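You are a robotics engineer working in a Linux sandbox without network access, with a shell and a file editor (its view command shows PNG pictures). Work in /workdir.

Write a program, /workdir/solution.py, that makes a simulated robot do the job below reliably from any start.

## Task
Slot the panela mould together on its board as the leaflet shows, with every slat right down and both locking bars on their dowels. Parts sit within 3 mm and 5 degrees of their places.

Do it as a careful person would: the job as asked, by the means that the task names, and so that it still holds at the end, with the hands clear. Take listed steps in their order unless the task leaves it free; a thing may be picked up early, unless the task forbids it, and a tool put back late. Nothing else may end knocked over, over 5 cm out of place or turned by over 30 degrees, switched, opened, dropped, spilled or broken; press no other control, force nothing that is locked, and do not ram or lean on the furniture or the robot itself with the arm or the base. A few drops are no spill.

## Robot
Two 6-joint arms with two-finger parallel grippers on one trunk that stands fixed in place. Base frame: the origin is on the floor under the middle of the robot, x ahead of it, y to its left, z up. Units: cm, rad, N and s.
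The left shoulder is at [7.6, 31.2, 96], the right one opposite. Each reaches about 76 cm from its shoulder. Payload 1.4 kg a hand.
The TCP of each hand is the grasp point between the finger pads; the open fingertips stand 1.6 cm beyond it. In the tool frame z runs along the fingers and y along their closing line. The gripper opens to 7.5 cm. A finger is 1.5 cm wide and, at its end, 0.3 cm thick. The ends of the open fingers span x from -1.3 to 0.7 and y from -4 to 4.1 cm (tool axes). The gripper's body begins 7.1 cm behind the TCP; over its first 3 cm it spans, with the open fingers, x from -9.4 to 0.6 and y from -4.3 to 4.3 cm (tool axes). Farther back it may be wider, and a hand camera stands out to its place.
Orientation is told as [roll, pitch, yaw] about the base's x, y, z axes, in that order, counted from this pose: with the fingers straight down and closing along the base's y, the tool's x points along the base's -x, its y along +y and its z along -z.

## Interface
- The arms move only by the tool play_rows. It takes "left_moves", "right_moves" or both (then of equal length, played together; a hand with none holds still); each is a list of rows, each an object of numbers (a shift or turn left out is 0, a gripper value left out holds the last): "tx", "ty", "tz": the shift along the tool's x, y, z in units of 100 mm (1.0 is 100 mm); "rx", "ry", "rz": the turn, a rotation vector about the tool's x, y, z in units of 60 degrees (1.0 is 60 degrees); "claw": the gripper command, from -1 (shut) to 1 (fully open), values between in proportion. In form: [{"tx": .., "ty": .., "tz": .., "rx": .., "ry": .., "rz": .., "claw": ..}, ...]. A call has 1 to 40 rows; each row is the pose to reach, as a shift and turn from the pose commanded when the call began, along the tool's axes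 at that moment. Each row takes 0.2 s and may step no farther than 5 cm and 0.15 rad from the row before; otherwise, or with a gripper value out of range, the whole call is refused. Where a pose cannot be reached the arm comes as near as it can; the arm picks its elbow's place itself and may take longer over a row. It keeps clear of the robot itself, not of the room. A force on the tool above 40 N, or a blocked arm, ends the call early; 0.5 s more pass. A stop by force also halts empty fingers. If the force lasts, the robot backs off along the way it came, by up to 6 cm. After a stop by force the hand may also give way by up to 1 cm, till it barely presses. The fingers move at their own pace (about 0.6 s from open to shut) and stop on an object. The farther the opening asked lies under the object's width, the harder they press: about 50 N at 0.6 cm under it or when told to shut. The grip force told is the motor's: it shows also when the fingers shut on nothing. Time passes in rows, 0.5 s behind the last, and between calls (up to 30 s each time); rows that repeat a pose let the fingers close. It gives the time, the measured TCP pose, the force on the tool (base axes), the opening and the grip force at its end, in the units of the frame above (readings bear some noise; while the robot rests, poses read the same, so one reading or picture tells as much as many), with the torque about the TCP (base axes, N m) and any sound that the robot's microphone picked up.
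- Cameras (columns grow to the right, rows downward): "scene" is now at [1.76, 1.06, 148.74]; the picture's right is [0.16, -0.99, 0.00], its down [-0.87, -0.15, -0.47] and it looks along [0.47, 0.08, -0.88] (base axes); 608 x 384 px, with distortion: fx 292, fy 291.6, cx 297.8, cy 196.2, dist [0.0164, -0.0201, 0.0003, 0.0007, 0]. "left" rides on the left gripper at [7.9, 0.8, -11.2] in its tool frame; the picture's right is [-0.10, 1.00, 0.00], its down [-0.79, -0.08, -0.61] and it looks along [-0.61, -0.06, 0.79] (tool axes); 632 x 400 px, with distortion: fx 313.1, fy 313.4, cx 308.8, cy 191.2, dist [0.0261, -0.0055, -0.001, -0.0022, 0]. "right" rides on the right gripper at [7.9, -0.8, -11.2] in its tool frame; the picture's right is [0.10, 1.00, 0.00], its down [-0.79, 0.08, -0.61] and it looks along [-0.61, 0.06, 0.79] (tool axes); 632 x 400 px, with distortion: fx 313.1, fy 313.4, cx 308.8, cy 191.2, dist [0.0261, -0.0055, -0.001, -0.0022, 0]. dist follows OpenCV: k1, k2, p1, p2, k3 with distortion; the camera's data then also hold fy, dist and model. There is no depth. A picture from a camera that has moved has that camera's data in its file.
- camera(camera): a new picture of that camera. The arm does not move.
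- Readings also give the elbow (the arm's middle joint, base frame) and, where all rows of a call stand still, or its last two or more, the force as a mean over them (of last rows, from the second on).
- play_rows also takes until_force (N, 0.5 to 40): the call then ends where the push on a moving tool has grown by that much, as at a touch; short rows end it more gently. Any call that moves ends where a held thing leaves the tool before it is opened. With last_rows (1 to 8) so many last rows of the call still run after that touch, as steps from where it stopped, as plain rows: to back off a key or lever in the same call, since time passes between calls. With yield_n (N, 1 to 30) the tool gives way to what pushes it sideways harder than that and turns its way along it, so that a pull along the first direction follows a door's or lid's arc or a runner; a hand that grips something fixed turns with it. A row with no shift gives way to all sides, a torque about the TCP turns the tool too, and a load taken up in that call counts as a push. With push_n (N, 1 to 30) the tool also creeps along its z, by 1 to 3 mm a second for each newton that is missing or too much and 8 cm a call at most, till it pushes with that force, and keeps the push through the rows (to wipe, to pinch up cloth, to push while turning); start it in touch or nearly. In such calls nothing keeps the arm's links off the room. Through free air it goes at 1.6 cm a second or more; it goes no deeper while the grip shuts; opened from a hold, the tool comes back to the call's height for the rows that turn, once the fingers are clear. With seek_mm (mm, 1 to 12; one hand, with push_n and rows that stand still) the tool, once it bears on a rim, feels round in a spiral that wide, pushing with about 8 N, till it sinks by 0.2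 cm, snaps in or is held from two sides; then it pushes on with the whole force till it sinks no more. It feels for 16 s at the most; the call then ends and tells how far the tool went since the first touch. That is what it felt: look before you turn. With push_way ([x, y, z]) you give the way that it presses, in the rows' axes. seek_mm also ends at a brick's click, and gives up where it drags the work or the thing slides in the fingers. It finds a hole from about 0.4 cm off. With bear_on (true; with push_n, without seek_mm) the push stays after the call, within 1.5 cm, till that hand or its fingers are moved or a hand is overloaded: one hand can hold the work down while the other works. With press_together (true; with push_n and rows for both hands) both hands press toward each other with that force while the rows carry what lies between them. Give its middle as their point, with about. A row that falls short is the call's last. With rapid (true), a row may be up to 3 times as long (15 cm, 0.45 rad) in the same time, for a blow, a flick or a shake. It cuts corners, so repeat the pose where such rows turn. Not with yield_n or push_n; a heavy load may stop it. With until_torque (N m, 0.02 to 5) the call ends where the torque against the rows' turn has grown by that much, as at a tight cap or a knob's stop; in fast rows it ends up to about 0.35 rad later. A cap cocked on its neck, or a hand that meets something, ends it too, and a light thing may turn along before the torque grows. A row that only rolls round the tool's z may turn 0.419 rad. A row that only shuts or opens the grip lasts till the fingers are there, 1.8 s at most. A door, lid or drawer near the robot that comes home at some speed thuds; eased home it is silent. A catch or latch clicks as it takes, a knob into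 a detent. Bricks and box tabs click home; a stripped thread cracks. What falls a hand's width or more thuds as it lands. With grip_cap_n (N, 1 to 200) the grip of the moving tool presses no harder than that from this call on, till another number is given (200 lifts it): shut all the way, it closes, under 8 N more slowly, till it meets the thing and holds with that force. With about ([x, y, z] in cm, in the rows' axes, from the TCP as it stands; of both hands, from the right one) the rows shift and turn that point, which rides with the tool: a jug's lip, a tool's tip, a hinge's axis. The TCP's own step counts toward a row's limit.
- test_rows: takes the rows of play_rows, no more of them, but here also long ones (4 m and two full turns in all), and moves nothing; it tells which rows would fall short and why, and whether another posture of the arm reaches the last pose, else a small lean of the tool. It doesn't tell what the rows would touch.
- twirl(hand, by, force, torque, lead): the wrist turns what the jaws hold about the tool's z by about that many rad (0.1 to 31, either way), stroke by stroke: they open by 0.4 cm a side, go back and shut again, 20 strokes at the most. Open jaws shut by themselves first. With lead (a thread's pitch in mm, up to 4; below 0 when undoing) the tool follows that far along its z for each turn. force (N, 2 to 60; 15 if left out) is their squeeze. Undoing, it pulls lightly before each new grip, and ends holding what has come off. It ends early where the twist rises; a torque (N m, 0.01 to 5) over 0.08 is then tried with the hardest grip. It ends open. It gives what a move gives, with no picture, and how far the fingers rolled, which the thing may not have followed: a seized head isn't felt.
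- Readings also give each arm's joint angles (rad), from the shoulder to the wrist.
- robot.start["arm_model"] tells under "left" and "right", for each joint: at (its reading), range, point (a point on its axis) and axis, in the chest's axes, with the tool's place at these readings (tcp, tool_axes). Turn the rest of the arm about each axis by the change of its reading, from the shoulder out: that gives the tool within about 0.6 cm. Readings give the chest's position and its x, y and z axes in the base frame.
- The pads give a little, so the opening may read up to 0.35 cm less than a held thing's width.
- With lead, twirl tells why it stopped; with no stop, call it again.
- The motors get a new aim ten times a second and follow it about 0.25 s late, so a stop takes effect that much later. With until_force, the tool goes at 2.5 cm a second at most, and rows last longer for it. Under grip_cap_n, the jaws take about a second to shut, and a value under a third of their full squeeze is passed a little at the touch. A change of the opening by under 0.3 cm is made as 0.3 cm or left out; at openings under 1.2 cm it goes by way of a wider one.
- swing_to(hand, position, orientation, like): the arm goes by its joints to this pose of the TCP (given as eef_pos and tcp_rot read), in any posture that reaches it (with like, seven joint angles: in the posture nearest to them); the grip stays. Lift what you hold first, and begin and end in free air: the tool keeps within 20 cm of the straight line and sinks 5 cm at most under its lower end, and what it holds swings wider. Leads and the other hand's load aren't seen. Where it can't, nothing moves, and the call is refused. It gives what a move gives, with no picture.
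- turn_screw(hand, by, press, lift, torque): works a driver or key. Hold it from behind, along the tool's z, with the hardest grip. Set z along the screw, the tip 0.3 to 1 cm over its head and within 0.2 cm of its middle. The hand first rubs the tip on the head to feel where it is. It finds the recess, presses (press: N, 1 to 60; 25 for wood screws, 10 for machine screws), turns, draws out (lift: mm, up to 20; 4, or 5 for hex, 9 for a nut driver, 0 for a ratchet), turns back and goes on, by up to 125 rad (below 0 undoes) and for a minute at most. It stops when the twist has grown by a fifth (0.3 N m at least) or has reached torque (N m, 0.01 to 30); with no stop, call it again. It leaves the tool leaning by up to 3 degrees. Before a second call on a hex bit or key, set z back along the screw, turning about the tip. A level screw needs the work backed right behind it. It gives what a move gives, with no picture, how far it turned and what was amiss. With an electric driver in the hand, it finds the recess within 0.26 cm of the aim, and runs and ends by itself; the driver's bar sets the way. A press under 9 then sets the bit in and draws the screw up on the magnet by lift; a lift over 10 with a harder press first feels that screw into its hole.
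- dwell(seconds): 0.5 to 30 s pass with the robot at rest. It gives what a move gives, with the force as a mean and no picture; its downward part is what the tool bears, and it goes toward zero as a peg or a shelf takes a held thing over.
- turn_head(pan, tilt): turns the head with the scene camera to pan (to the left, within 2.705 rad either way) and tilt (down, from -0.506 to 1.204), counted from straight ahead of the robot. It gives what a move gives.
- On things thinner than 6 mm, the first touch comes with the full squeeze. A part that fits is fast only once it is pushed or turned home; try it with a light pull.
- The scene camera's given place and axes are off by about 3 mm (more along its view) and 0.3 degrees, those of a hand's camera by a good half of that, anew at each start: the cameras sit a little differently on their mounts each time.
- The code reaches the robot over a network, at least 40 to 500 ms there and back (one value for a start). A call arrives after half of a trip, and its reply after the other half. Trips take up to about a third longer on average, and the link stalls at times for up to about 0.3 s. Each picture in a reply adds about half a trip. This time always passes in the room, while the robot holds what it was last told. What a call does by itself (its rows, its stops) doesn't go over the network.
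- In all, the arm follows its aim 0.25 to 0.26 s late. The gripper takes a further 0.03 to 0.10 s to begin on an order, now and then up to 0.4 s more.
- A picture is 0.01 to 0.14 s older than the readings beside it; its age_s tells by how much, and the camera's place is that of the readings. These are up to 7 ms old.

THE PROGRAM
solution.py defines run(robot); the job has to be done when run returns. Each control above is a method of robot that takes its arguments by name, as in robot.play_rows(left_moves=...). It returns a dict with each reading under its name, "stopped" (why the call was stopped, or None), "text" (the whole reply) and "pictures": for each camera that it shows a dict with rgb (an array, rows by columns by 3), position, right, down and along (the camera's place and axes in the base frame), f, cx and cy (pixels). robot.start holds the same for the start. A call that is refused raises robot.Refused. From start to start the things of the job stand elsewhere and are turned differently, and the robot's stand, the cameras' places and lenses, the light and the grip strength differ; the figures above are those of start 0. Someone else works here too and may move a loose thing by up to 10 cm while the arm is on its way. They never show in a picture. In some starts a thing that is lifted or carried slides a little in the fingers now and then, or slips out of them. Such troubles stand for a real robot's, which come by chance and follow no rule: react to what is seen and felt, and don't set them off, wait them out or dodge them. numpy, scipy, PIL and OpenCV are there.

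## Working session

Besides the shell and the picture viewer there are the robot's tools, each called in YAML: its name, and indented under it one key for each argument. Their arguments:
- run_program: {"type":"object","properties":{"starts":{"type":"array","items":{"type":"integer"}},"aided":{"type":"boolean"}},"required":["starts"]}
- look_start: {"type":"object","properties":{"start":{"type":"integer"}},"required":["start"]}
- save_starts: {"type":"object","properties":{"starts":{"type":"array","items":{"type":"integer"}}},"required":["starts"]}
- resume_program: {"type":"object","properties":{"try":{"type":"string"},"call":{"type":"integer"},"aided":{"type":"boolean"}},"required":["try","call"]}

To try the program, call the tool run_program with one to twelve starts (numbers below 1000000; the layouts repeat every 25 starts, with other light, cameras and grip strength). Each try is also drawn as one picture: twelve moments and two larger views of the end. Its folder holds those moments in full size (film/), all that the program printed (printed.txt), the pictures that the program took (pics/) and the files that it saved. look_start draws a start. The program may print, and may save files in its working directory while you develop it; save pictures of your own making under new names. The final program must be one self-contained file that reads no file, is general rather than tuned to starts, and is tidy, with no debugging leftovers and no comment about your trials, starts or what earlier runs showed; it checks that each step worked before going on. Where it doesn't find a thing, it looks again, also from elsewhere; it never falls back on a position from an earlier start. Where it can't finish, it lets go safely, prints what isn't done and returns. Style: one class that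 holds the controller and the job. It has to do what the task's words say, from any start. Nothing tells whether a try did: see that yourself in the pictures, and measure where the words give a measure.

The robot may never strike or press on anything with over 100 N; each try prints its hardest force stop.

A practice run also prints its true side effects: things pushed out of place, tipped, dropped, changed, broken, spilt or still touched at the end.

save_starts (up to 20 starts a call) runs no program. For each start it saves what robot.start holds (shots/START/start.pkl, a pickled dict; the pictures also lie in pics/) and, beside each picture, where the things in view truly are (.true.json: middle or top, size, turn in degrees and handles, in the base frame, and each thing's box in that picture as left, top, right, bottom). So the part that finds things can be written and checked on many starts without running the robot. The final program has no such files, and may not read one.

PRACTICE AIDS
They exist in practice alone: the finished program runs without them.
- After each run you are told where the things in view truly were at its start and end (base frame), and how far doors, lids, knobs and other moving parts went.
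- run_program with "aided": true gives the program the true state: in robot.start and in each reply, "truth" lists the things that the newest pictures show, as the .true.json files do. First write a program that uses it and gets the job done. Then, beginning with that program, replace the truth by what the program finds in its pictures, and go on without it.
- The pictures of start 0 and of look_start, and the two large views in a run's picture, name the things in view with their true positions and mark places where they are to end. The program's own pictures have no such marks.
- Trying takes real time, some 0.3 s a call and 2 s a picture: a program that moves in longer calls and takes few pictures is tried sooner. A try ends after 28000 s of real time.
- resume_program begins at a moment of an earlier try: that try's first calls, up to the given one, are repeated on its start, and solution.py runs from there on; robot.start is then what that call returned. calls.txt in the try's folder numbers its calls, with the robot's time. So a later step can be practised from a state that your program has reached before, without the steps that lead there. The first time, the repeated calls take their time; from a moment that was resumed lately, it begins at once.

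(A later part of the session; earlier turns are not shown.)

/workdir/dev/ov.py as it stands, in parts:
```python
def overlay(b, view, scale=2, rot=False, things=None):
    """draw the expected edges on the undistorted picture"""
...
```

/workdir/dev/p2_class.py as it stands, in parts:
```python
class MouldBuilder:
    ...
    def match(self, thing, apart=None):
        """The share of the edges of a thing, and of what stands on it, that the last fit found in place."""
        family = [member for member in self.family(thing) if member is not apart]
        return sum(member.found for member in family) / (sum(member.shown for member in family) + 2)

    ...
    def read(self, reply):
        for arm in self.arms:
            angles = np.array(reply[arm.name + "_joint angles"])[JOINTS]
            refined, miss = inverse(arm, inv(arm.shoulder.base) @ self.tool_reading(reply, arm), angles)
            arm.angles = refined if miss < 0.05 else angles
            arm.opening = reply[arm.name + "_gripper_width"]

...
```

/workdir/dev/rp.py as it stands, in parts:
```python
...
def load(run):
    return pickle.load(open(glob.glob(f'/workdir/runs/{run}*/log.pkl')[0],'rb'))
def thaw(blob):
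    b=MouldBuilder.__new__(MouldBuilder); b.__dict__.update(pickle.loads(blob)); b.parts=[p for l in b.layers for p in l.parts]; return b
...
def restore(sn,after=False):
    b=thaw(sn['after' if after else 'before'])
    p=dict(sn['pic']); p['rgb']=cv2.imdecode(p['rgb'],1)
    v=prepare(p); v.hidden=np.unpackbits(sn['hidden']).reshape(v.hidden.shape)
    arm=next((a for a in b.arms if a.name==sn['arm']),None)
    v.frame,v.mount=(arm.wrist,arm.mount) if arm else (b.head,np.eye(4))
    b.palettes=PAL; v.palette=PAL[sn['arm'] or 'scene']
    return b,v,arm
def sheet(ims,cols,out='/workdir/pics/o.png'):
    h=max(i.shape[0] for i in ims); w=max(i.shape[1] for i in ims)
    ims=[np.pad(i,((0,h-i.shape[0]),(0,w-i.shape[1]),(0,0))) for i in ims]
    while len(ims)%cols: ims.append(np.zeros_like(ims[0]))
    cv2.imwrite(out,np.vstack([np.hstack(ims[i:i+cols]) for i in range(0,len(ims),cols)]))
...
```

View /workdir/pics/o.png

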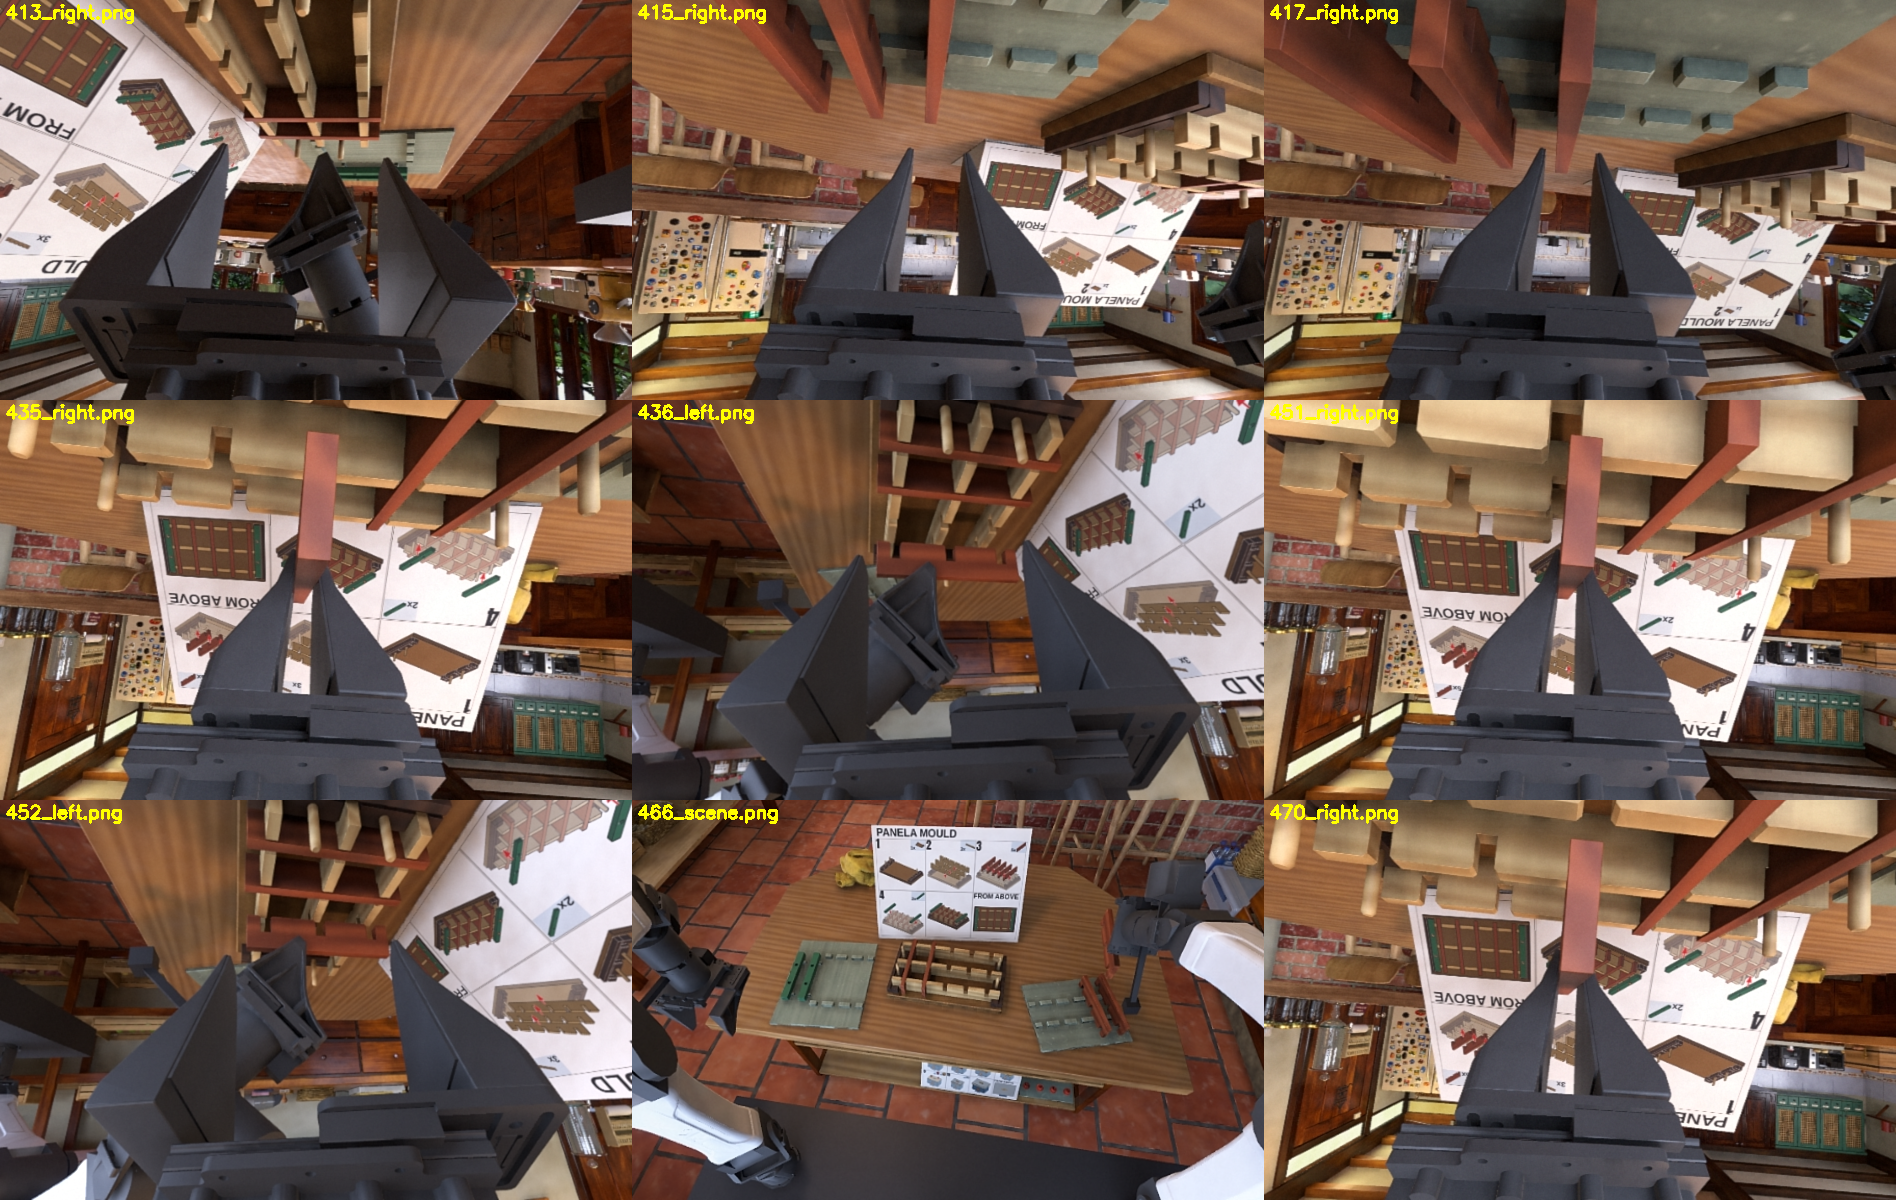

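run_program:
  starts: [3000,5026,8003,12004,15055,20107,31209,44310,50412,61515,70616,83719]

```text
start 3000: the program ran to its end; ended at 809 s after 567 calls; force stops 0; side effects: none; picture: runs/015_start3000/film.png
truly, at the start (base frame, cm): mould board middle [53.2, 9.4, 78.4], turned -89.0 degrees; long slat middle [53.8, 40.9, 77.3], turned 5.0 degrees; long slat middle [54.1, 36.4, 77.3], turned 5.0 degrees; long slat middle [54.5, 31.9, 77.3], turned 5.0 degrees; cross slat middle [54.8, -12.1, 77.3], turned 11.0 degrees; cross slat middle [55.7, -16.5, 77.3], turned 11.0 degrees; cross slat middle [56.6, -21.0, 77.3], turned 11.0 degrees; cross slat middle [57.5, -25.4, 77.3], turned 11.0 degrees; cross slat middle [58.4, -29.8, 77.3], turned 11.0 degrees; locking bar middle [53.0, 49.9, 76.8], turned 5.0 degrees; locking bar middle [53.4, 45.4, 76.8], turned 5.0 degrees; long slat rack middle [53.8, 40.9, 75.4], turned -85.0 degrees; cross slat rack middle [56.6, -21.0, 75.4], turned -79.0 degrees
truly, at the end (base frame, cm): mould board middle [53.2, 9.4, 78.4], turned -89.0 degrees; long slat middle [59.4, 9.6, 78.3], turned -89.0 degrees; long slat middle [53.2, 9.5, 78.3], turned -89.0 degrees; long slat middle [47.0, 9.4, 78.3], turned -89.0 degrees; cross slat middle [53.0, 20.2, 78.3], turned 1.0 degrees; cross slat middle [53.1, 14.8, 78.3], turned 1.0 degrees; cross slat middle [53.2, 9.5, 78.3], turned 1.0 degrees; cross slat middle [53.3, 4.1, 78.3], turned 1.0 degrees; cross slat middle [53.3, -1.3, 78.3], turned 1.0 degrees; locking bar middle [53.0, 22.5, 81.0], turned 1.0 degrees; locking bar middle [53.4, -3.6, 81.0], turned 1.0 degrees; long slat rack middle [53.8, 40.9, 75.4], turned -85.0 degrees

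start 5026: the program ran to its end; ended at 687 s after 453 calls; force stops 0; side effects: none; picture: runs/015_start5026/film.png
truly, at the start (base frame, cm): mould board middle [50.3, 7.7, 78.4], turned -80.0 degrees; long slat middle [56.1, 40.3, 77.3], turned -4.0 degrees; long slat middle [55.8, 35.8, 77.3], turned -4.0 degrees; long slat middle [55.5, 31.3, 77.3], turned -4.0 degrees; cross slat middle [50.3, -15.6, 77.3], turned -2.0 degrees; cross slat middle [50.2, -20.1, 77.3], turned -2.0 degrees; cross slat middle [50.1, -24.6, 77.3], turned -2.0 degrees; cross slat middle [50.0, -29.1, 77.3], turned -2.0 degrees; cross slat middle [49.8, -33.6, 77.3], turned -2.0 degrees; locking bar middle [56.6, 49.3, 76.8], turned -4.0 degrees; locking bar middle [56.4, 44.8, 76.8], turned -4.0 degrees; cross slat rack middle [50.1, -24.6, 75.4], turned -92.0 degrees; long slat rack middle [56.1, 40.3, 75.4], turned -94.0 degrees
truly, at the end (base frame, cm): mould board middle [50.3, 7.7, 78.4], turned -80.0 degrees; long slat middle [56.4, 8.8, 78.3], turned -80.0 degrees; long slat middle [50.3, 7.7, 78.3], turned -80.0 degrees; long slat middle [44.2, 6.6, 78.3], turned -80.0 degrees; cross slat middle [48.5, 18.3, 78.3], turned 10.0 degrees; cross slat middle [49.4, 13.0, 78.3], turned 10.0 degrees; cross slat middle [50.4, 7.7, 78.3], turned 10.0 degrees; cross slat middle [51.2, 2.4, 78.3], turned 10.0 degrees; cross slat middle [52.2, -2.9, 78.3], turned 10.0 degrees; locking bar middle [48.1, 20.6, 81.0], turned 10.0 degrees; locking bar middle [52.7, -5.2, 81.0], turned 10.0 degrees; long slat rack middle [56.1, 40.3, 75.4], turned -94.0 degrees; cross slat rack middle [50.1, -24.6, 75.4], turned -92.0 degrees

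start 8003: the program ran to its end; ended at 667 s after 467 calls; force stops 0; side effects: none; picture: runs/015_start8003/film.png
truly, at the start (base frame, cm): mould board middle [56.7, 7.6, 78.4], turned -84.0 degrees; long slat middle [54.9, 42.1, 77.3], turned 20.0 degrees; long slat middle [56.5, 37.8, 77.3], turned 20.0 degrees; long slat middle [58.0, 33.6, 77.3], turned 20.0 degrees; cross slat middle [50.6, -16.9, 77.3], turned 9.0 degrees; cross slat middle [51.3, -21.3, 77.3], turned 9.0 degrees; cross slat middle [52.0, -25.8, 77.3], turned 9.0 degrees; cross slat middle [52.7, -30.2, 77.3], turned 9.0 degrees; cross slat middle [53.4, -34.7, 77.3], turned 9.0 degrees; locking bar middle [51.9, 50.5, 76.8], turned 20.0 degrees; locking bar middle [53.4, 46.3, 76.8], turned 20.0 degrees; cross slat rack middle [52.0, -25.8, 75.4], turned -81.0 degrees; long slat rack middle [54.9, 42.1, 75.4], turned -70.0 degrees
truly, at the end (base frame, cm): mould board middle [56.8, 7.6, 78.4], turned -84.0 degrees; long slat middle [62.9, 8.4, 78.3], turned 96.0 degrees; long slat middle [56.7, 7.7, 78.3], turned 96.0 degrees; long slat middle [50.6, 7.0, 78.3], turned 96.0 degrees; cross slat middle [55.6, 18.4, 78.3], turned 6.0 degrees; cross slat middle [56.2, 13.1, 78.3], turned 6.0 degrees; cross slat middle [56.8, 7.7, 78.3], turned 6.0 degrees; cross slat middle [57.3, 2.4, 78.3], turned 6.0 degrees; cross slat middle [57.9, -3.0, 78.3], turned 6.0 degrees; locking bar middle [55.3, 20.6, 81.0], turned 6.0 degrees; locking bar middle [58.2, -5.4, 81.0], turned 6.0 degrees; long slat rack middle [54.9, 42.1, 75.4], turned -70.0 degrees; cross slat rack middle [52.0, -25.8, 75.4], turned -81.0 degrees

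start 12004: the program ran to its end; ended at 876 s after 507 calls; force stops 0; side effects: none; picture: runs/015_start12004/film.png
truly, at the start (base frame, cm): mould board middle [55.6, 7.0, 78.4], turned -90.0 degrees; long slat middle [55.3, 40.1, 77.3], turned 7.0 degrees; long slat middle [55.8, 35.6, 77.3], turned 7.0 degrees; long slat middle [56.4, 31.2, 77.3], turned 7.0 degrees; cross slat middle [57.6, -15.4, 77.3], turned -3.0 degrees; cross slat middle [57.3, -19.9, 77.3], turned -3.0 degrees; cross slat middle [57.1, -24.4, 77.3], turned -3.0 degrees; cross slat middle [56.8, -28.9, 77.3], turned -3.0 degrees; cross slat middle [56.6, -33.4, 77.3], turned -3.0 degrees; locking bar middle [54.1, 49.0, 76.8], turned 7.0 degrees; locking bar middle [54.7, 44.6, 76.8], turned 7.0 degrees; long slat rack middle [55.3, 40.1, 75.4], turned -83.0 degrees; cross slat rack middle [57.1, -24.4, 75.4], turned -93.0 degrees
truly, at the end (base frame, cm): mould board middle [55.6, 7.0, 78.4], turned -90.0 degrees; long slat middle [61.7, 7.0, 78.3], turned -90.0 degrees; long slat middle [55.6, 7.0, 78.3], turned -90.0 degrees; long slat middle [49.4, 7.0, 78.3], turned 90.0 degrees; cross slat middle [55.5, 17.8, 78.3], turned 0.0 degrees; cross slat middle [55.5, 12.4, 78.3], turned 0.0 degrees; cross slat middle [55.5, 7.0, 78.3], turned 0.0 degrees; cross slat middle [55.6, 1.6, 78.3], turned 0.0 degrees; cross slat middle [55.6, -3.8, 78.3], turned 0.0 degrees; locking bar middle [55.5, 20.1, 81.0], turned 0.0 degrees; locking bar middle [55.6, -6.1, 81.0], turned 0.0 degrees; long slat rack middle [55.3, 40.1, 75.4], turned -83.0 degrees; cross slat rack middle [57.1, -24.4, 75.4], turned -93.0 degrees

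start 15055: the program ran to its end; ended at 892 s after 530 calls; force stops 0; side effects: none; picture: runs/015_start15055/film.png
truly, at the start (base frame, cm): mould board middle [56.9, 9.2, 78.4], turned -88.0 degrees; long slat middle [54.5, 41.8, 77.3], turned -10.0 degrees; long slat middle [53.7, 37.4, 77.3], turned -10.0 degrees; long slat middle [52.9, 32.9, 77.3], turned -10.0 degrees; cross slat middle [49.7, -16.8, 77.3], turned 11.0 degrees; cross slat middle [50.5, -21.2, 77.3], turned 11.0 degrees; cross slat middle [51.4, -25.6, 77.3], turned 11.0 degrees; cross slat middle [52.3, -30.0, 77.3], turned 11.0 degrees; cross slat middle [53.2, -34.4, 77.3], turned 11.0 degrees; locking bar middle [56.1, 50.7, 76.8], turned -10.0 degrees; locking bar middle [55.3, 46.2, 76.8], turned -10.0 degrees; cross slat rack middle [51.4, -25.6, 75.4], turned -79.0 degrees; long slat rack middle [54.5, 41.8, 75.4], turned -100.0 degrees
truly, at the end (base frame, cm): mould board middle [56.9, 9.2, 78.4], turned -88.0 degrees; long slat middle [63.0, 9.5, 78.3], turned -87.0 degrees; long slat middle [56.9, 9.3, 78.3], turned -88.0 degrees; long slat middle [50.7, 9.0, 78.3], turned -88.0 degrees; cross slat middle [56.4, 20.0, 78.3], turned 2.0 degrees; cross slat middle [56.7, 14.6, 78.3], turned 2.0 degrees; cross slat middle [56.8, 9.3, 78.3], turned 2.0 degrees; cross slat middle [57.1, 3.9, 78.3], turned 2.0 degrees; cross slat middle [57.3, -1.5, 78.3], turned 3.0 degrees; locking bar middle [56.4, 22.3, 81.0], turned 2.0 degrees; locking bar middle [57.4, -3.9, 81.0], turned 2.0 degrees; long slat rack middle [54.5, 41.8, 75.4], turned -100.0 degrees; cross slat rack middle [51.4, -25.6, 75.4], turned -79.0 degrees

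start 20107: the program ran to its end; ended at 972 s after 504 calls; force stops 0; side effects: none; picture: runs/015_start20107/film.png
truly, at the start (base frame, cm): mould board middle [56.4, 7.9, 78.4], turned -90.0 degrees; long slat middle [55.1, 39.0, 77.3], turned -7.0 degrees; long slat middle [54.6, 34.6, 77.3], turned -7.0 degrees; long slat middle [54.1, 30.1, 77.3], turned -7.0 degrees; cross slat middle [53.0, -16.5, 77.3], turned 2.0 degrees; cross slat middle [53.2, -21.0, 77.3], turned 2.0 degrees; cross slat middle [53.4, -25.5, 77.3], turned 2.0 degrees; cross slat middle [53.6, -29.9, 77.3], turned 2.0 degrees; cross slat middle [53.8, -34.4, 77.3], turned 2.0 degrees; locking bar middle [56.2, 48.0, 76.8], turned -7.0 degrees; locking bar middle [55.7, 43.5, 76.8], turned -7.0 degrees; long slat rack middle [55.1, 39.0, 75.4], turned -97.0 degrees; cross slat rack middle [53.4, -25.5, 75.4], turned -88.0 degrees
truly, at the end (base frame, cm): mould board middle [56.4, 7.9, 78.4], turned -90.0 degrees; long slat middle [62.6, 7.9, 78.3], turned -90.0 degrees; long slat middle [56.4, 7.9, 78.3], turned -90.0 degrees; long slat middle [50.2, 8.0, 78.3], turned -90.0 degrees; cross slat middle [56.5, 18.7, 78.3], turned 0.0 degrees; cross slat middle [56.4, 13.3, 78.3], turned 0.0 degrees; cross slat middle [56.4, 7.9, 78.3], turned 0.0 degrees; cross slat middle [56.4, 2.5, 78.3], turned -1.0 degrees; cross slat middle [56.4, -2.8, 78.3], turned 0.0 degrees; locking bar middle [56.5, 21.0, 81.0], turned 0.0 degrees; locking bar middle [56.4, -5.2, 81.0], turned 0.0 degrees; long slat rack middle [55.1, 39.0, 75.4], turned -97.0 degrees; cross slat rack middle [53.4, -25.5, 75.4], turned -88.0 degrees

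start 31209: the program ran to its end; ended at 727 s after 475 calls; force stops 0; side effects: none; picture: runs/015_start31209/film.png
truly, at the start (base frame, cm): mould board middle [53.0, 9.0, 78.4], turned -87.0 degrees; long slat middle [57.1, 40.5, 77.3], turned 1.0 degrees; long slat middle [57.2, 36.0, 77.3], turned 1.0 degrees; long slat middle [57.3, 31.5, 77.3], turned 1.0 degrees; cross slat middle [54.4, -12.6, 77.3], turned 0.0 degrees; cross slat middle [54.4, -17.1, 77.3], turned 0.0 degrees; cross slat middle [54.4, -21.6, 77.3], turned 0.0 degrees; cross slat middle [54.4, -26.1, 77.3], turned 0.0 degrees; cross slat middle [54.4, -30.6, 77.3], turned 0.0 degrees; locking bar middle [56.9, 49.5, 76.8], turned 1.0 degrees; locking bar middle [57.0, 45.0, 76.8], turned 1.0 degrees; long slat rack middle [57.1, 40.5, 75.4], turned -89.0 degrees; cross slat rack middle [54.4, -21.6, 75.4], turned -90.0 degrees
truly, at the end (base frame, cm): mould board middle [53.0, 9.0, 78.4], turned -87.0 degrees; long slat middle [59.2, 9.4, 78.3], turned -87.0 degrees; long slat middle [53.0, 9.0, 78.3], turned -87.0 degrees; long slat middle [46.8, 8.7, 78.3], turned 93.0 degrees; cross slat middle [52.4, 19.8, 78.3], turned 3.0 degrees; cross slat middle [52.7, 14.4, 78.3], turned 3.0 degrees; cross slat middle [53.0, 9.0, 78.3], turned 3.0 degrees; cross slat middle [53.3, 3.6, 78.3], turned 3.0 degrees; cross slat middle [53.6, -1.7, 78.3], turned 3.0 degrees; locking bar middle [52.3, 22.0, 81.0], turned 3.0 degrees; locking bar middle [53.7, -4.1, 81.0], turned 4.0 degrees; long slat rack middle [57.1, 40.5, 75.4], turned -89.0 degrees; cross slat rack middle [54.4, -21.6, 75.4], turned -90.0 degrees

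start 44310: the program ran to its end; ended at 913 s after 506 calls; force stops 0; side effects: none; picture: runs/015_start44310/film.png
truly, at the start (base frame, cm): mould board middle [56.1, 9.0, 78.4], turned -90.0 degrees; long slat middle [55.8, 42.2, 77.3], turned 14.0 degrees; long slat middle [56.8, 37.8, 77.3], turned 14.0 degrees; long slat middle [57.9, 33.4, 77.3], turned 14.0 degrees; cross slat middle [55.1, -14.6, 77.3], turned -3.0 degrees; cross slat middle [54.9, -19.1, 77.3], turned -3.0 degrees; cross slat middle [54.6, -23.6, 77.3], turned -3.0 degrees; cross slat middle [54.3, -28.1, 77.3], turned -3.0 degrees; cross slat middle [54.1, -32.6, 77.3], turned -3.0 degrees; locking bar middle [53.6, 50.9, 76.8], turned 14.0 degrees; locking bar middle [54.7, 46.5, 76.8], turned 14.0 degrees; long slat rack middle [55.8, 42.2, 75.4], turned -76.0 degrees; cross slat rack middle [54.6, -23.6, 75.4], turned -93.0 degrees
truly, at the end (base frame, cm): mould board middle [56.2, 9.0, 78.4], turned -90.0 degrees; long slat middle [62.3, 9.1, 78.3], turned -90.0 degrees; long slat middle [56.2, 9.0, 78.3], turned -90.0 degrees; long slat middle [49.9, 8.9, 78.3], turned 90.0 degrees; cross slat middle [56.1, 19.8, 78.3], turned 0.0 degrees; cross slat middle [56.1, 14.4, 78.3], turned 0.0 degrees; cross slat middle [56.1, 9.0, 78.3], turned 1.0 degrees; cross slat middle [56.2, 3.6, 78.3], turned 0.0 degrees; cross slat middle [56.2, -1.8, 78.3], turned 1.0 degrees; locking bar middle [56.1, 22.1, 81.0], turned 1.0 degrees; locking bar middle [56.2, -4.1, 81.0], turned 1.0 degrees; long slat rack middle [55.8, 42.2, 75.4], turned -76.0 degrees; cross slat rack middle [54.6, -23.7, 75.4], turned -93.0 degrees

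start 50412: the program ran to its end; ended at 899 s after 527 calls; force stops 0; side effects: none; picture: runs/015_start50412/film.png
truly, at the start (base frame, cm): mould board middle [55.2, 7.7, 78.4], turned -87.0 degrees; long slat middle [52.9, 37.2, 77.3], turned 1.0 degrees; long slat middle [52.9, 32.7, 77.3], turned 1.0 degrees; long slat middle [53.0, 28.2, 77.3], turned 1.0 degrees; cross slat middle [54.8, -16.0, 77.3], turned -2.0 degrees; cross slat middle [54.6, -20.5, 77.3], turned -2.0 degrees; cross slat middle [54.5, -25.0, 77.3], turned -2.0 degrees; cross slat middle [54.3, -29.5, 77.3], turned -2.0 degrees; cross slat middle [54.2, -33.9, 77.3], turned -2.0 degrees; locking bar middle [52.8, 46.2, 76.8], turned 1.0 degrees; locking bar middle [52.8, 41.7, 76.8], turned 1.0 degrees; long slat rack middle [52.9, 37.2, 75.4], turned -89.0 degrees; cross slat rack middle [54.5, -25.0, 75.4], turned -92.0 degrees
truly, at the end (base frame, cm): mould board middle [55.2, 7.7, 78.4], turned -87.0 degrees; long slat middle [61.4, 8.0, 78.3], turned -87.0 degrees; long slat middle [55.2, 7.8, 78.3], turned -87.0 degrees; long slat middle [49.0, 7.5, 78.3], turned -87.0 degrees; cross slat middle [54.7, 18.5, 78.3], turned 3.0 degrees; cross slat middle [54.9, 13.1, 78.3], turned 2.0 degrees; cross slat middle [55.2, 7.8, 78.3], turned 3.0 degrees; cross slat middle [55.4, 2.4, 78.3], turned 3.0 degrees; cross slat middle [55.7, -3.0, 78.3], turned 3.0 degrees; locking bar middle [54.7, 20.8, 81.0], turned 2.0 degrees; locking bar middle [55.7, -5.4, 81.0], turned 2.0 degrees; long slat rack middle [52.9, 37.2, 75.4], turned -89.0 degrees; cross slat rack middle [54.5, -25.0, 75.4], turned -92.0 degrees
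Setback: a cross slat is not where it was

start 61515: the program ran to its end; ended at 716 s after 452 calls; force stops 0; side effects: none; picture: runs/015_start61515/film.png
truly, at the start (base frame, cm): mould board middle [52.9, 8.3, 78.4], turned -86.0 degrees; long slat middle [52.1, 40.0, 77.3], turned 2.0 degrees; long slat middle [52.2, 35.5, 77.3], turned 2.0 degrees; long slat middle [52.4, 31.0, 77.3], turned 2.0 degrees; cross slat middle [48.1, -14.0, 77.3], turned 9.0 degrees; cross slat middle [48.7, -18.5, 77.3], turned 9.0 degrees; cross slat middle [49.4, -22.9, 77.3], turned 9.0 degrees; cross slat middle [50.1, -27.4, 77.3], turned 9.0 degrees; cross slat middle [50.8, -31.8, 77.3], turned 9.0 degrees; locking bar middle [51.8, 49.0, 76.8], turned 2.0 degrees; locking bar middle [51.9, 44.5, 76.8], turned 2.0 degrees; cross slat rack middle [49.4, -22.9, 75.4], turned -81.0 degrees; long slat rack middle [52.1, 40.0, 75.4], turned -88.0 degrees
truly, at the end (base frame, cm): mould board middle [52.9, 8.3, 78.4], turned -86.0 degrees; long slat middle [59.0, 8.7, 78.3], turned -86.0 degrees; long slat middle [52.9, 8.3, 78.3], turned -86.0 degrees; long slat middle [46.7, 7.9, 78.3], turned -86.0 degrees; cross slat middle [52.1, 19.1, 78.3], turned 4.0 degrees; cross slat middle [52.5, 13.7, 78.3], turned 4.0 degrees; cross slat middle [52.9, 8.3, 78.3], turned 4.0 degrees; cross slat middle [53.2, 2.9, 78.3], turned 4.0 degrees; cross slat middle [53.6, -2.5, 78.3], turned 4.0 degrees; locking bar middle [51.9, 21.3, 81.0], turned 4.0 degrees; locking bar middle [53.9, -4.8, 81.0], turned 4.0 degrees; long slat rack middle [52.1, 40.0, 75.4], turned -88.0 degrees; cross slat rack middle [49.4, -22.9, 75.4], turned -81.0 degrees

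start 70616: the program ran to its end; ended at 788 s after 527 calls; force stops 0; side effects: none; picture: runs/015_start70616/film.png
truly, at the start (base frame, cm): mould board middle [58.3, 7.9, 78.4], turned -90.0 degrees; long slat middle [52.4, 41.5, 77.3], turned 5.0 degrees; long slat middle [52.8, 37.0, 77.3], turned 5.0 degrees; long slat middle [53.2, 32.6, 77.3], turned 5.0 degrees; cross slat middle [53.6, -16.2, 77.3], turned 7.0 degrees; cross slat middle [54.1, -20.7, 77.3], turned 7.0 degrees; cross slat middle [54.6, -25.2, 77.3], turned 7.0 degrees; cross slat middle [55.1, -29.6, 77.3], turned 7.0 degrees; cross slat middle [55.6, -34.1, 77.3], turned 7.0 degrees; locking bar middle [51.6, 50.5, 76.8], turned 5.0 degrees; locking bar middle [52.0, 46.0, 76.8], turned 5.0 degrees; long slat rack middle [52.4, 41.5, 75.4], turned -85.0 degrees; cross slat rack middle [54.6, -25.2, 75.4], turned -83.0 degrees
truly, at the end (base frame, cm): mould board middle [58.3, 7.9, 78.4], turned -90.0 degrees; long slat middle [64.5, 8.0, 78.3], turned -90.0 degrees; long slat middle [58.3, 7.9, 78.3], turned -90.0 degrees; long slat middle [52.1, 7.9, 78.3], turned 90.0 degrees; cross slat middle [58.2, 18.7, 78.3], turned 0.0 degrees; cross slat middle [58.3, 13.3, 78.3], turned 0.0 degrees; cross slat middle [58.3, 7.9, 78.3], turned 0.0 degrees; cross slat middle [58.3, 2.6, 78.3], turned 0.0 degrees; cross slat middle [58.3, -2.8, 78.3], turned 0.0 degrees; locking bar middle [58.2, 21.0, 81.0], turned 0.0 degrees; locking bar middle [58.4, -5.2, 81.0], turned 1.0 degrees; long slat rack middle [52.4, 41.5, 75.4], turned -85.0 degrees; cross slat rack middle [54.6, -25.2, 75.4], turned -83.0 degrees

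start 83719: the program ran to its end; ended at 1058 s after 581 calls; force stops 0; side effects: none; picture: runs/015_start83719/film.png
truly, at the start (base frame, cm): mould board middle [58.5, 7.2, 78.4], turned -91.0 degrees; long slat middle [54.5, 40.8, 77.3], turned 9.0 degrees; long slat middle [55.2, 36.3, 77.3], turned 9.0 degrees; long slat middle [55.9, 31.9, 77.3], turned 9.0 degrees; cross slat middle [51.9, -15.6, 77.3], turned 3.0 degrees; cross slat middle [52.1, -20.1, 77.3], turned 3.0 degrees; cross slat middle [52.4, -24.6, 77.3], turned 3.0 degrees; cross slat middle [52.6, -29.1, 77.3], turned 3.0 degrees; cross slat middle [52.9, -33.5, 77.3], turned 3.0 degrees; locking bar middle [53.1, 49.7, 76.8], turned 9.0 degrees; locking bar middle [53.8, 45.2, 76.8], turned 9.0 degrees; long slat rack middle [54.5, 40.8, 75.4], turned -81.0 degrees; cross slat rack middle [52.4, -24.6, 75.4], turned -87.0 degrees
truly, at the end (base frame, cm): mould board middle [58.5, 7.3, 78.4], turned -91.0 degrees; long slat middle [64.7, 7.1, 78.3], turned -91.0 degrees; long slat middle [58.5, 7.3, 78.3], turned -91.0 degrees; long slat middle [52.3, 7.4, 78.3], turned -91.0 degrees; cross slat middle [58.7, 18.1, 78.3], turned -1.0 degrees; cross slat middle [58.6, 12.7, 78.3], turned -1.0 degrees; cross slat middle [58.5, 7.3, 78.3], turned -1.0 degrees; cross slat middle [58.4, 1.9, 78.3], turned -1.0 degrees; cross slat middle [58.3, -3.5, 78.3], turned -1.0 degrees; locking bar middle [58.8, 20.3, 81.0], turned -1.0 degrees; locking bar middle [58.3, -5.8, 81.0], turned -1.0 degrees; long slat rack middle [54.5, 40.8, 75.4], turned -81.0 degrees; cross slat rack middle [52.4, -24.6, 75.4], turned -87.0 degrees
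Setback: a cross slat is not where it was
Setback: a cross slat slipped out of the fingers
```

```bash
cd /workdir/runs; for d in 015_start50412 015_start83719 015_start3000; do echo $d; ls $d/pics | grep scene.png; grep -n "turn_head\|swing" $d/calls.txt; done; python3 - <<'E'
import glob,cv2,numpy as np,os
ims=[]
for d in ('015_start50412','015_start83719'):
    F=sorted(glob.glob(d+'/pics/*.png')); i=[k for k,f in enumerate(F) if 'scene' in f][2]
    for f in F[i-3:i+3]:
        im=cv2.resize(cv2.imread(f),(632,400)); cv2.putText(im,d[9:]+' '+os.path.basename(f),(5,18),0,0.6,(0,255,255),2); ims.append(im)
cv2.imwrite('/workdir/pics/o.png',np.vstack([np.hstack(ims[k:k+3]) for k in(0,3,6,9)]))
E
```

```text
015_start50412
000_scene.png
002_scene.png
214_scene.png
1:1 1.3 s turn_head
3:3 10.9 s swing_to
7:7 21.4 s swing_to
182:182 319.3 s turn_head
015_start83719
000_scene.png
004_scene.png
312_scene.png
433_scene.png
1:1 1.0 s swing_to
3:3 4.5 s turn_head
8:8 24.6 s swing_to
270:270 493.9 s turn_head
290:290 534.9 s swing_to
383:383 702.4 s swing_to
385:385 708.7 s turn_head
536:536 959.6 s swing_to
015_start3000
000_scene.png
004_scene.png
1:1 0.8 s swing_to
3:3 3.5 s turn_head
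8:8 23.1 s swing_to
```

View /workdir/runs/015_start3000/film.png

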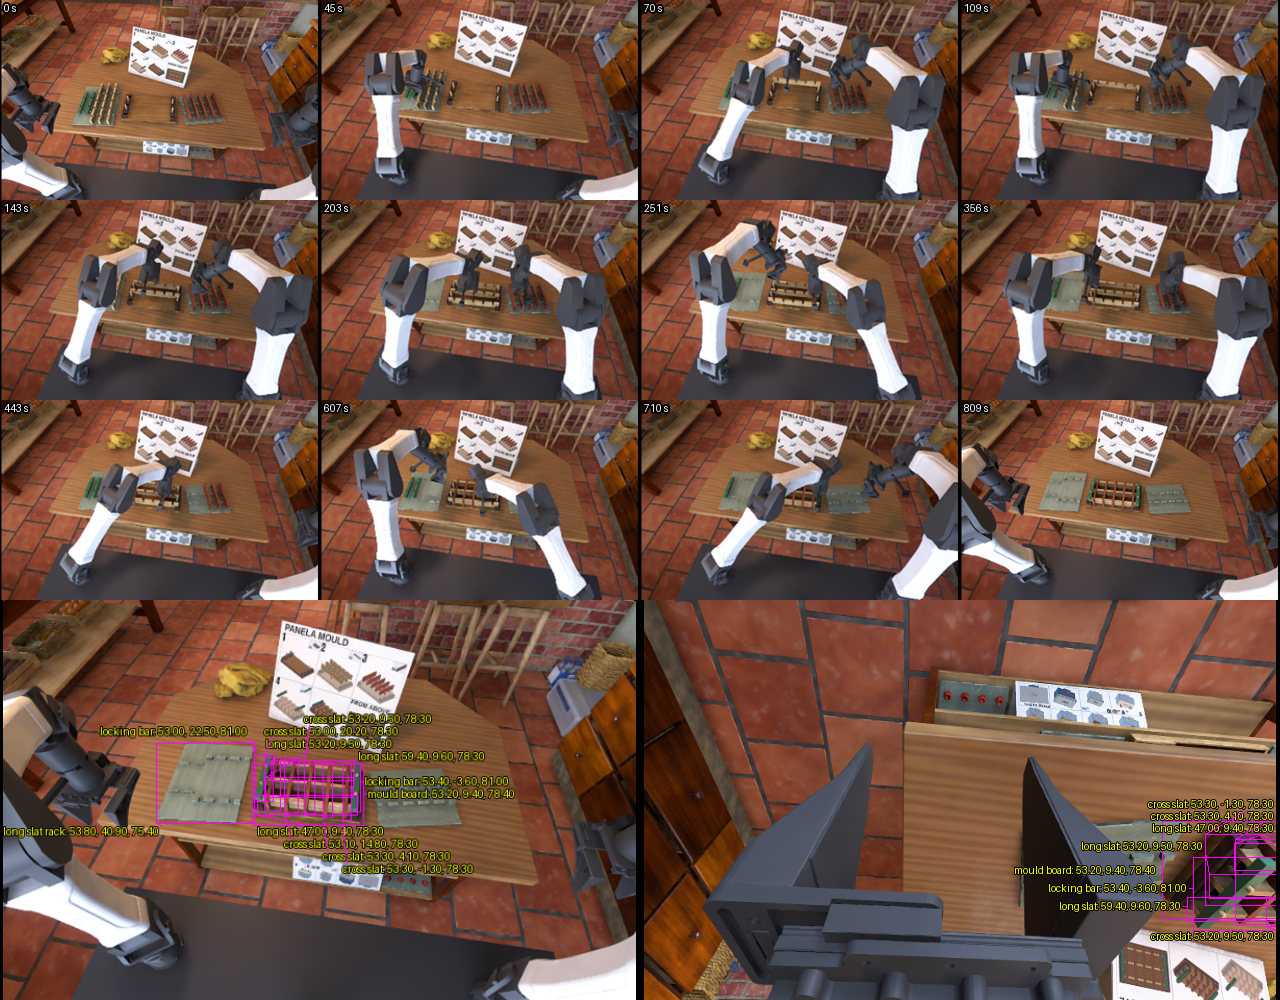

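View /workdir/pics/o.png

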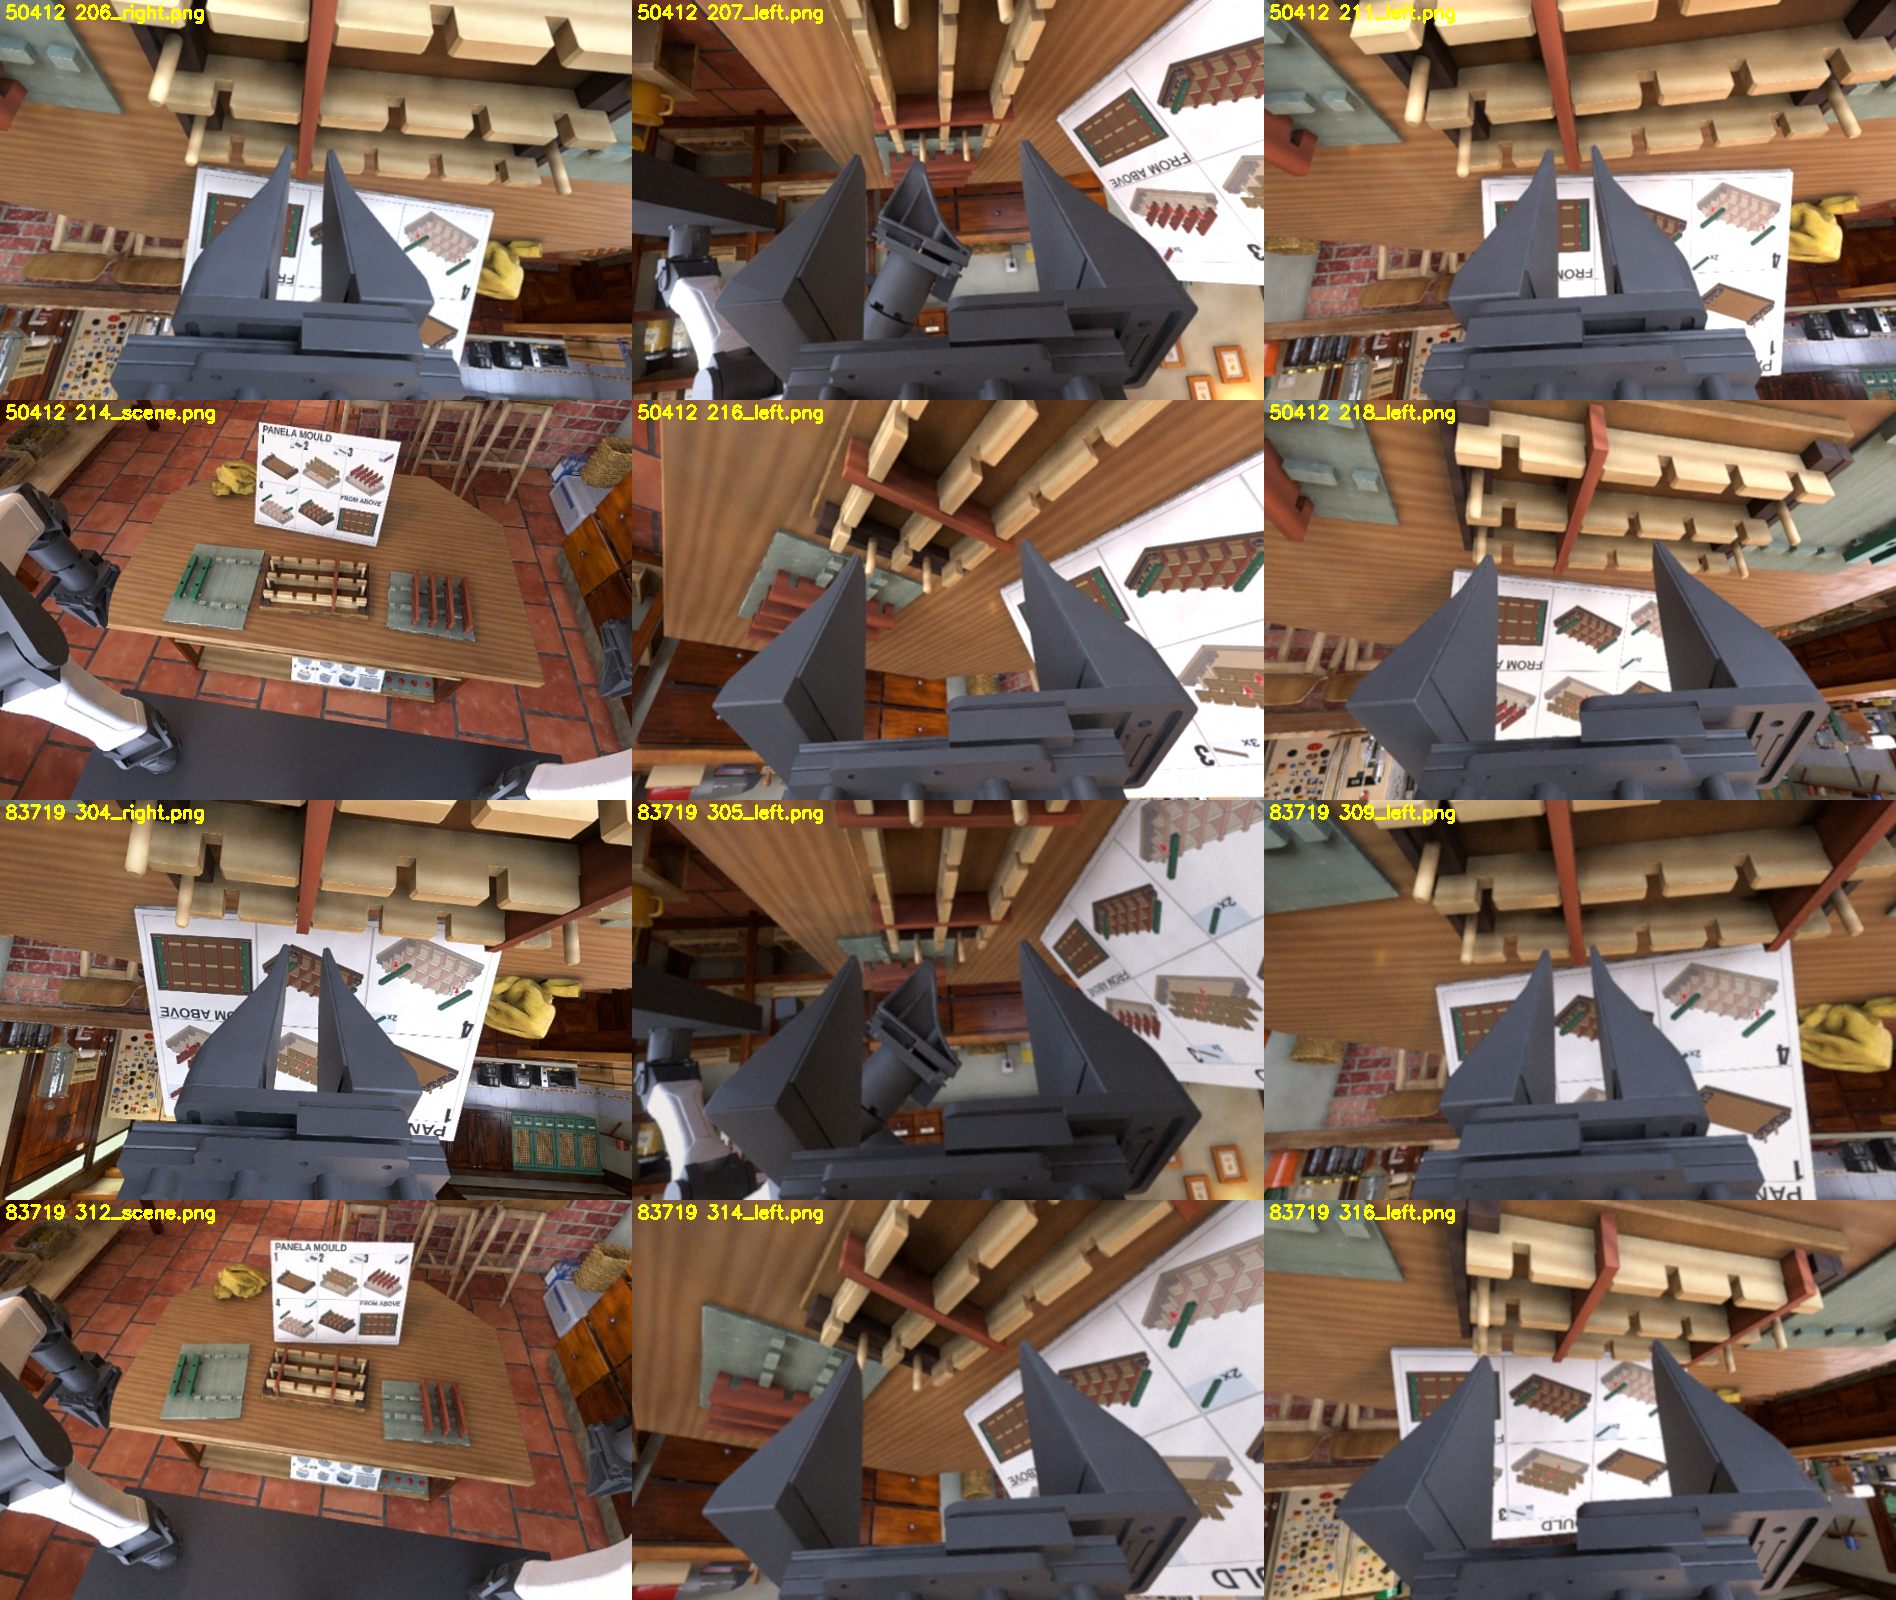

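```bash
cd /workdir/dev; cat > /tmp/m1.py <<'E'
exec(open('/workdir/dev/rp.py').read())
rows=[]
for f in sorted(glob.glob('/workdir/runs/01[012]*/log.pkl')):
    L=pickle.load(open(f,'rb'))
    for i,sn in enumerate(L['snaps']):
        if sn['where'][:3]!=['sight','look','pick']: continue
        b=thaw(sn['after']); p=next((p for p in b.parts if p.suspect),None)
        if p is None or not p.seat: continue
        a=next(x for x in b.arms if x.name==sn['arm'])
        if a.watching: continue
        rows.append((p.name,p.seat.fixture.name,b.match(p),p.shown,b.match(p.seat.fixture),f.split('/')[3],i))
for k in sorted({r[:2] for r in rows}):
    R=sorted((r for r in rows if r[:2]==k),key=lambda r:r[2]); m=np.array([r[2] for r in R])
    print(k,len(R),np.percentile(m,[0,5,25,50]),[(round(float(r[2]),2),round(r[3]),round(float(r[4]),2),r[5][4:],r[6]) for r in R[:4]])
E
python3 /tmp/m1.py; cat ov.py; cat ../runs/015_start50412/pics/211_left.json | head -c 900
```

```text
('cross slat', 'board') 34 [0.57 0.58 0.62 0.68] [(0.57, 26, 0.86, 'start19', 85), (0.58, 24, 0.86, 'start0', 51), (0.58, 27, 0.84, 'start17', 66), (0.58, 26, 0.84, 'start19', 60)]
('cross slat', 'cross rack') 126 [0.   0.66 0.79 0.87] [(0.0, 0, 0.0, 'start0', 35), (0.0, 0, 0.0, 'start0', 61), (0.57, 29, 0.8, 'start18', 50), (0.6, 31, 0.7, 'start19', 119)]
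('locking bar', 'long rack') 51 [0.   0.4  0.9  0.91] [(0.0, 0, 0.0, 'start0', 123), (0.0, 0, 0.0, 'start19', 129), (0.0, 0, 0.43, 'start3', 127), (0.81, 33, 0.76, 'start4', 123)]
('long slat', 'board') 2 [0.93 0.93 0.93 0.93] [(0.93, 143, 0.91, 'start17', 21), (0.93, 155, 0.93, 'start17', 22)]
('long slat', 'long rack') 78 [0.73 0.83 0.87 0.89] [(0.73, 21, 0.78, 'start3', 17), (0.81, 145, 0.83, 'start17', 4), (0.82, 156, 0.86, 'start17', 31), (0.82, 141, 0.84, 'start11', 24)]
def overlay(b, view, scale=2, rot=False, things=None):
    """draw the expected edges on the undistorted picture"""
    im=np.clip(view.colour-12,0,255).astype(np.uint8)[:,:,::-1]
    im=(255*(im/255.)**0.75).astype(np.uint8)
    im=cv2.resize(im,None,fx=scale,fy=scale,interpolation=cv2.INTER_CUBIC)
    hid=cv2.resize(view.hidden,None,fx=scale,fy=scale,interpolation=cv2.INTER_NEAREST)>0
    im[hid]=(im[hid]*0.7).astype(np.uint8)
    things=[t for t in b.things if t.known] if things is None else things
    e=b.edges(view,things) if things else None
    if e and len(e.owner):
        off,clear,_=nearest_edges(view,e,2.5)
        for p,o,c,w in zip(e.pixels,off,clear,e.sure):
            q=((p+0.5)*scale-0.5)
            col=(0,255,0) if abs(o)<1.1 and c>0.3 else ((0,0,255) if c>0.3 else (255,255,0))
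            cv2.circle(im,(int(q[0]*16),int(q[1]*16)),14*scale//2+4,col,-1,cv2.LINE_AA,4)
    return im[::-1,::-1].copy() if rot else im
{"position": [39.19, 2.87, 92.69], "right": [0.0637, 0.9973, 0.0364], "down": [0.3824, -0.0581, 0.9222], "along": [0.9218, -0.0448, -0.3851], "f": 313.1, "cx": 308.8, "cy": 191.2, "fy": 313.4, "dist": [0.0261, -0.0055, -0.001, -0.0022, 0], "model": "radial", "age_s": 0.053}
```

```bash
cd /workdir/dev; python3 - <<'E'
import sys; sys.argv=['x']
exec(open('/workdir/dev/rp.py').read())
ims=[]
for run,i in (('012_start19',None),('011_start0',51),('010_start17',66),('010_start18',50)):
    L=load(run)
    if i is None:
        i=min((thaw(sn['after']).match(next(p for p in thaw(sn['after']).parts if p.suspect)) if 0 else (lambda b:min([b.match(p) for p in b.parts if p.suspect and p.seat]+[1]))(thaw(sn['after'])),k) for k,sn in enumerate(L['snaps']) if sn['where'][:3]==['sight','look','pick'])[1]
    b,v,arm=restore(L['snaps'][i],True); p=next(p for p in b.parts if p.suspect)
    im=overlay(b,v,3,False,[p])[:640,600:1240].copy(); cv2.putText(im,f'{run} {i} {b.match(p):.2f}',(5,20),0,0.6,(0,255,255),2); ims.append(im)
sheet(ims,2)
E
```

```text
(no output)
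```

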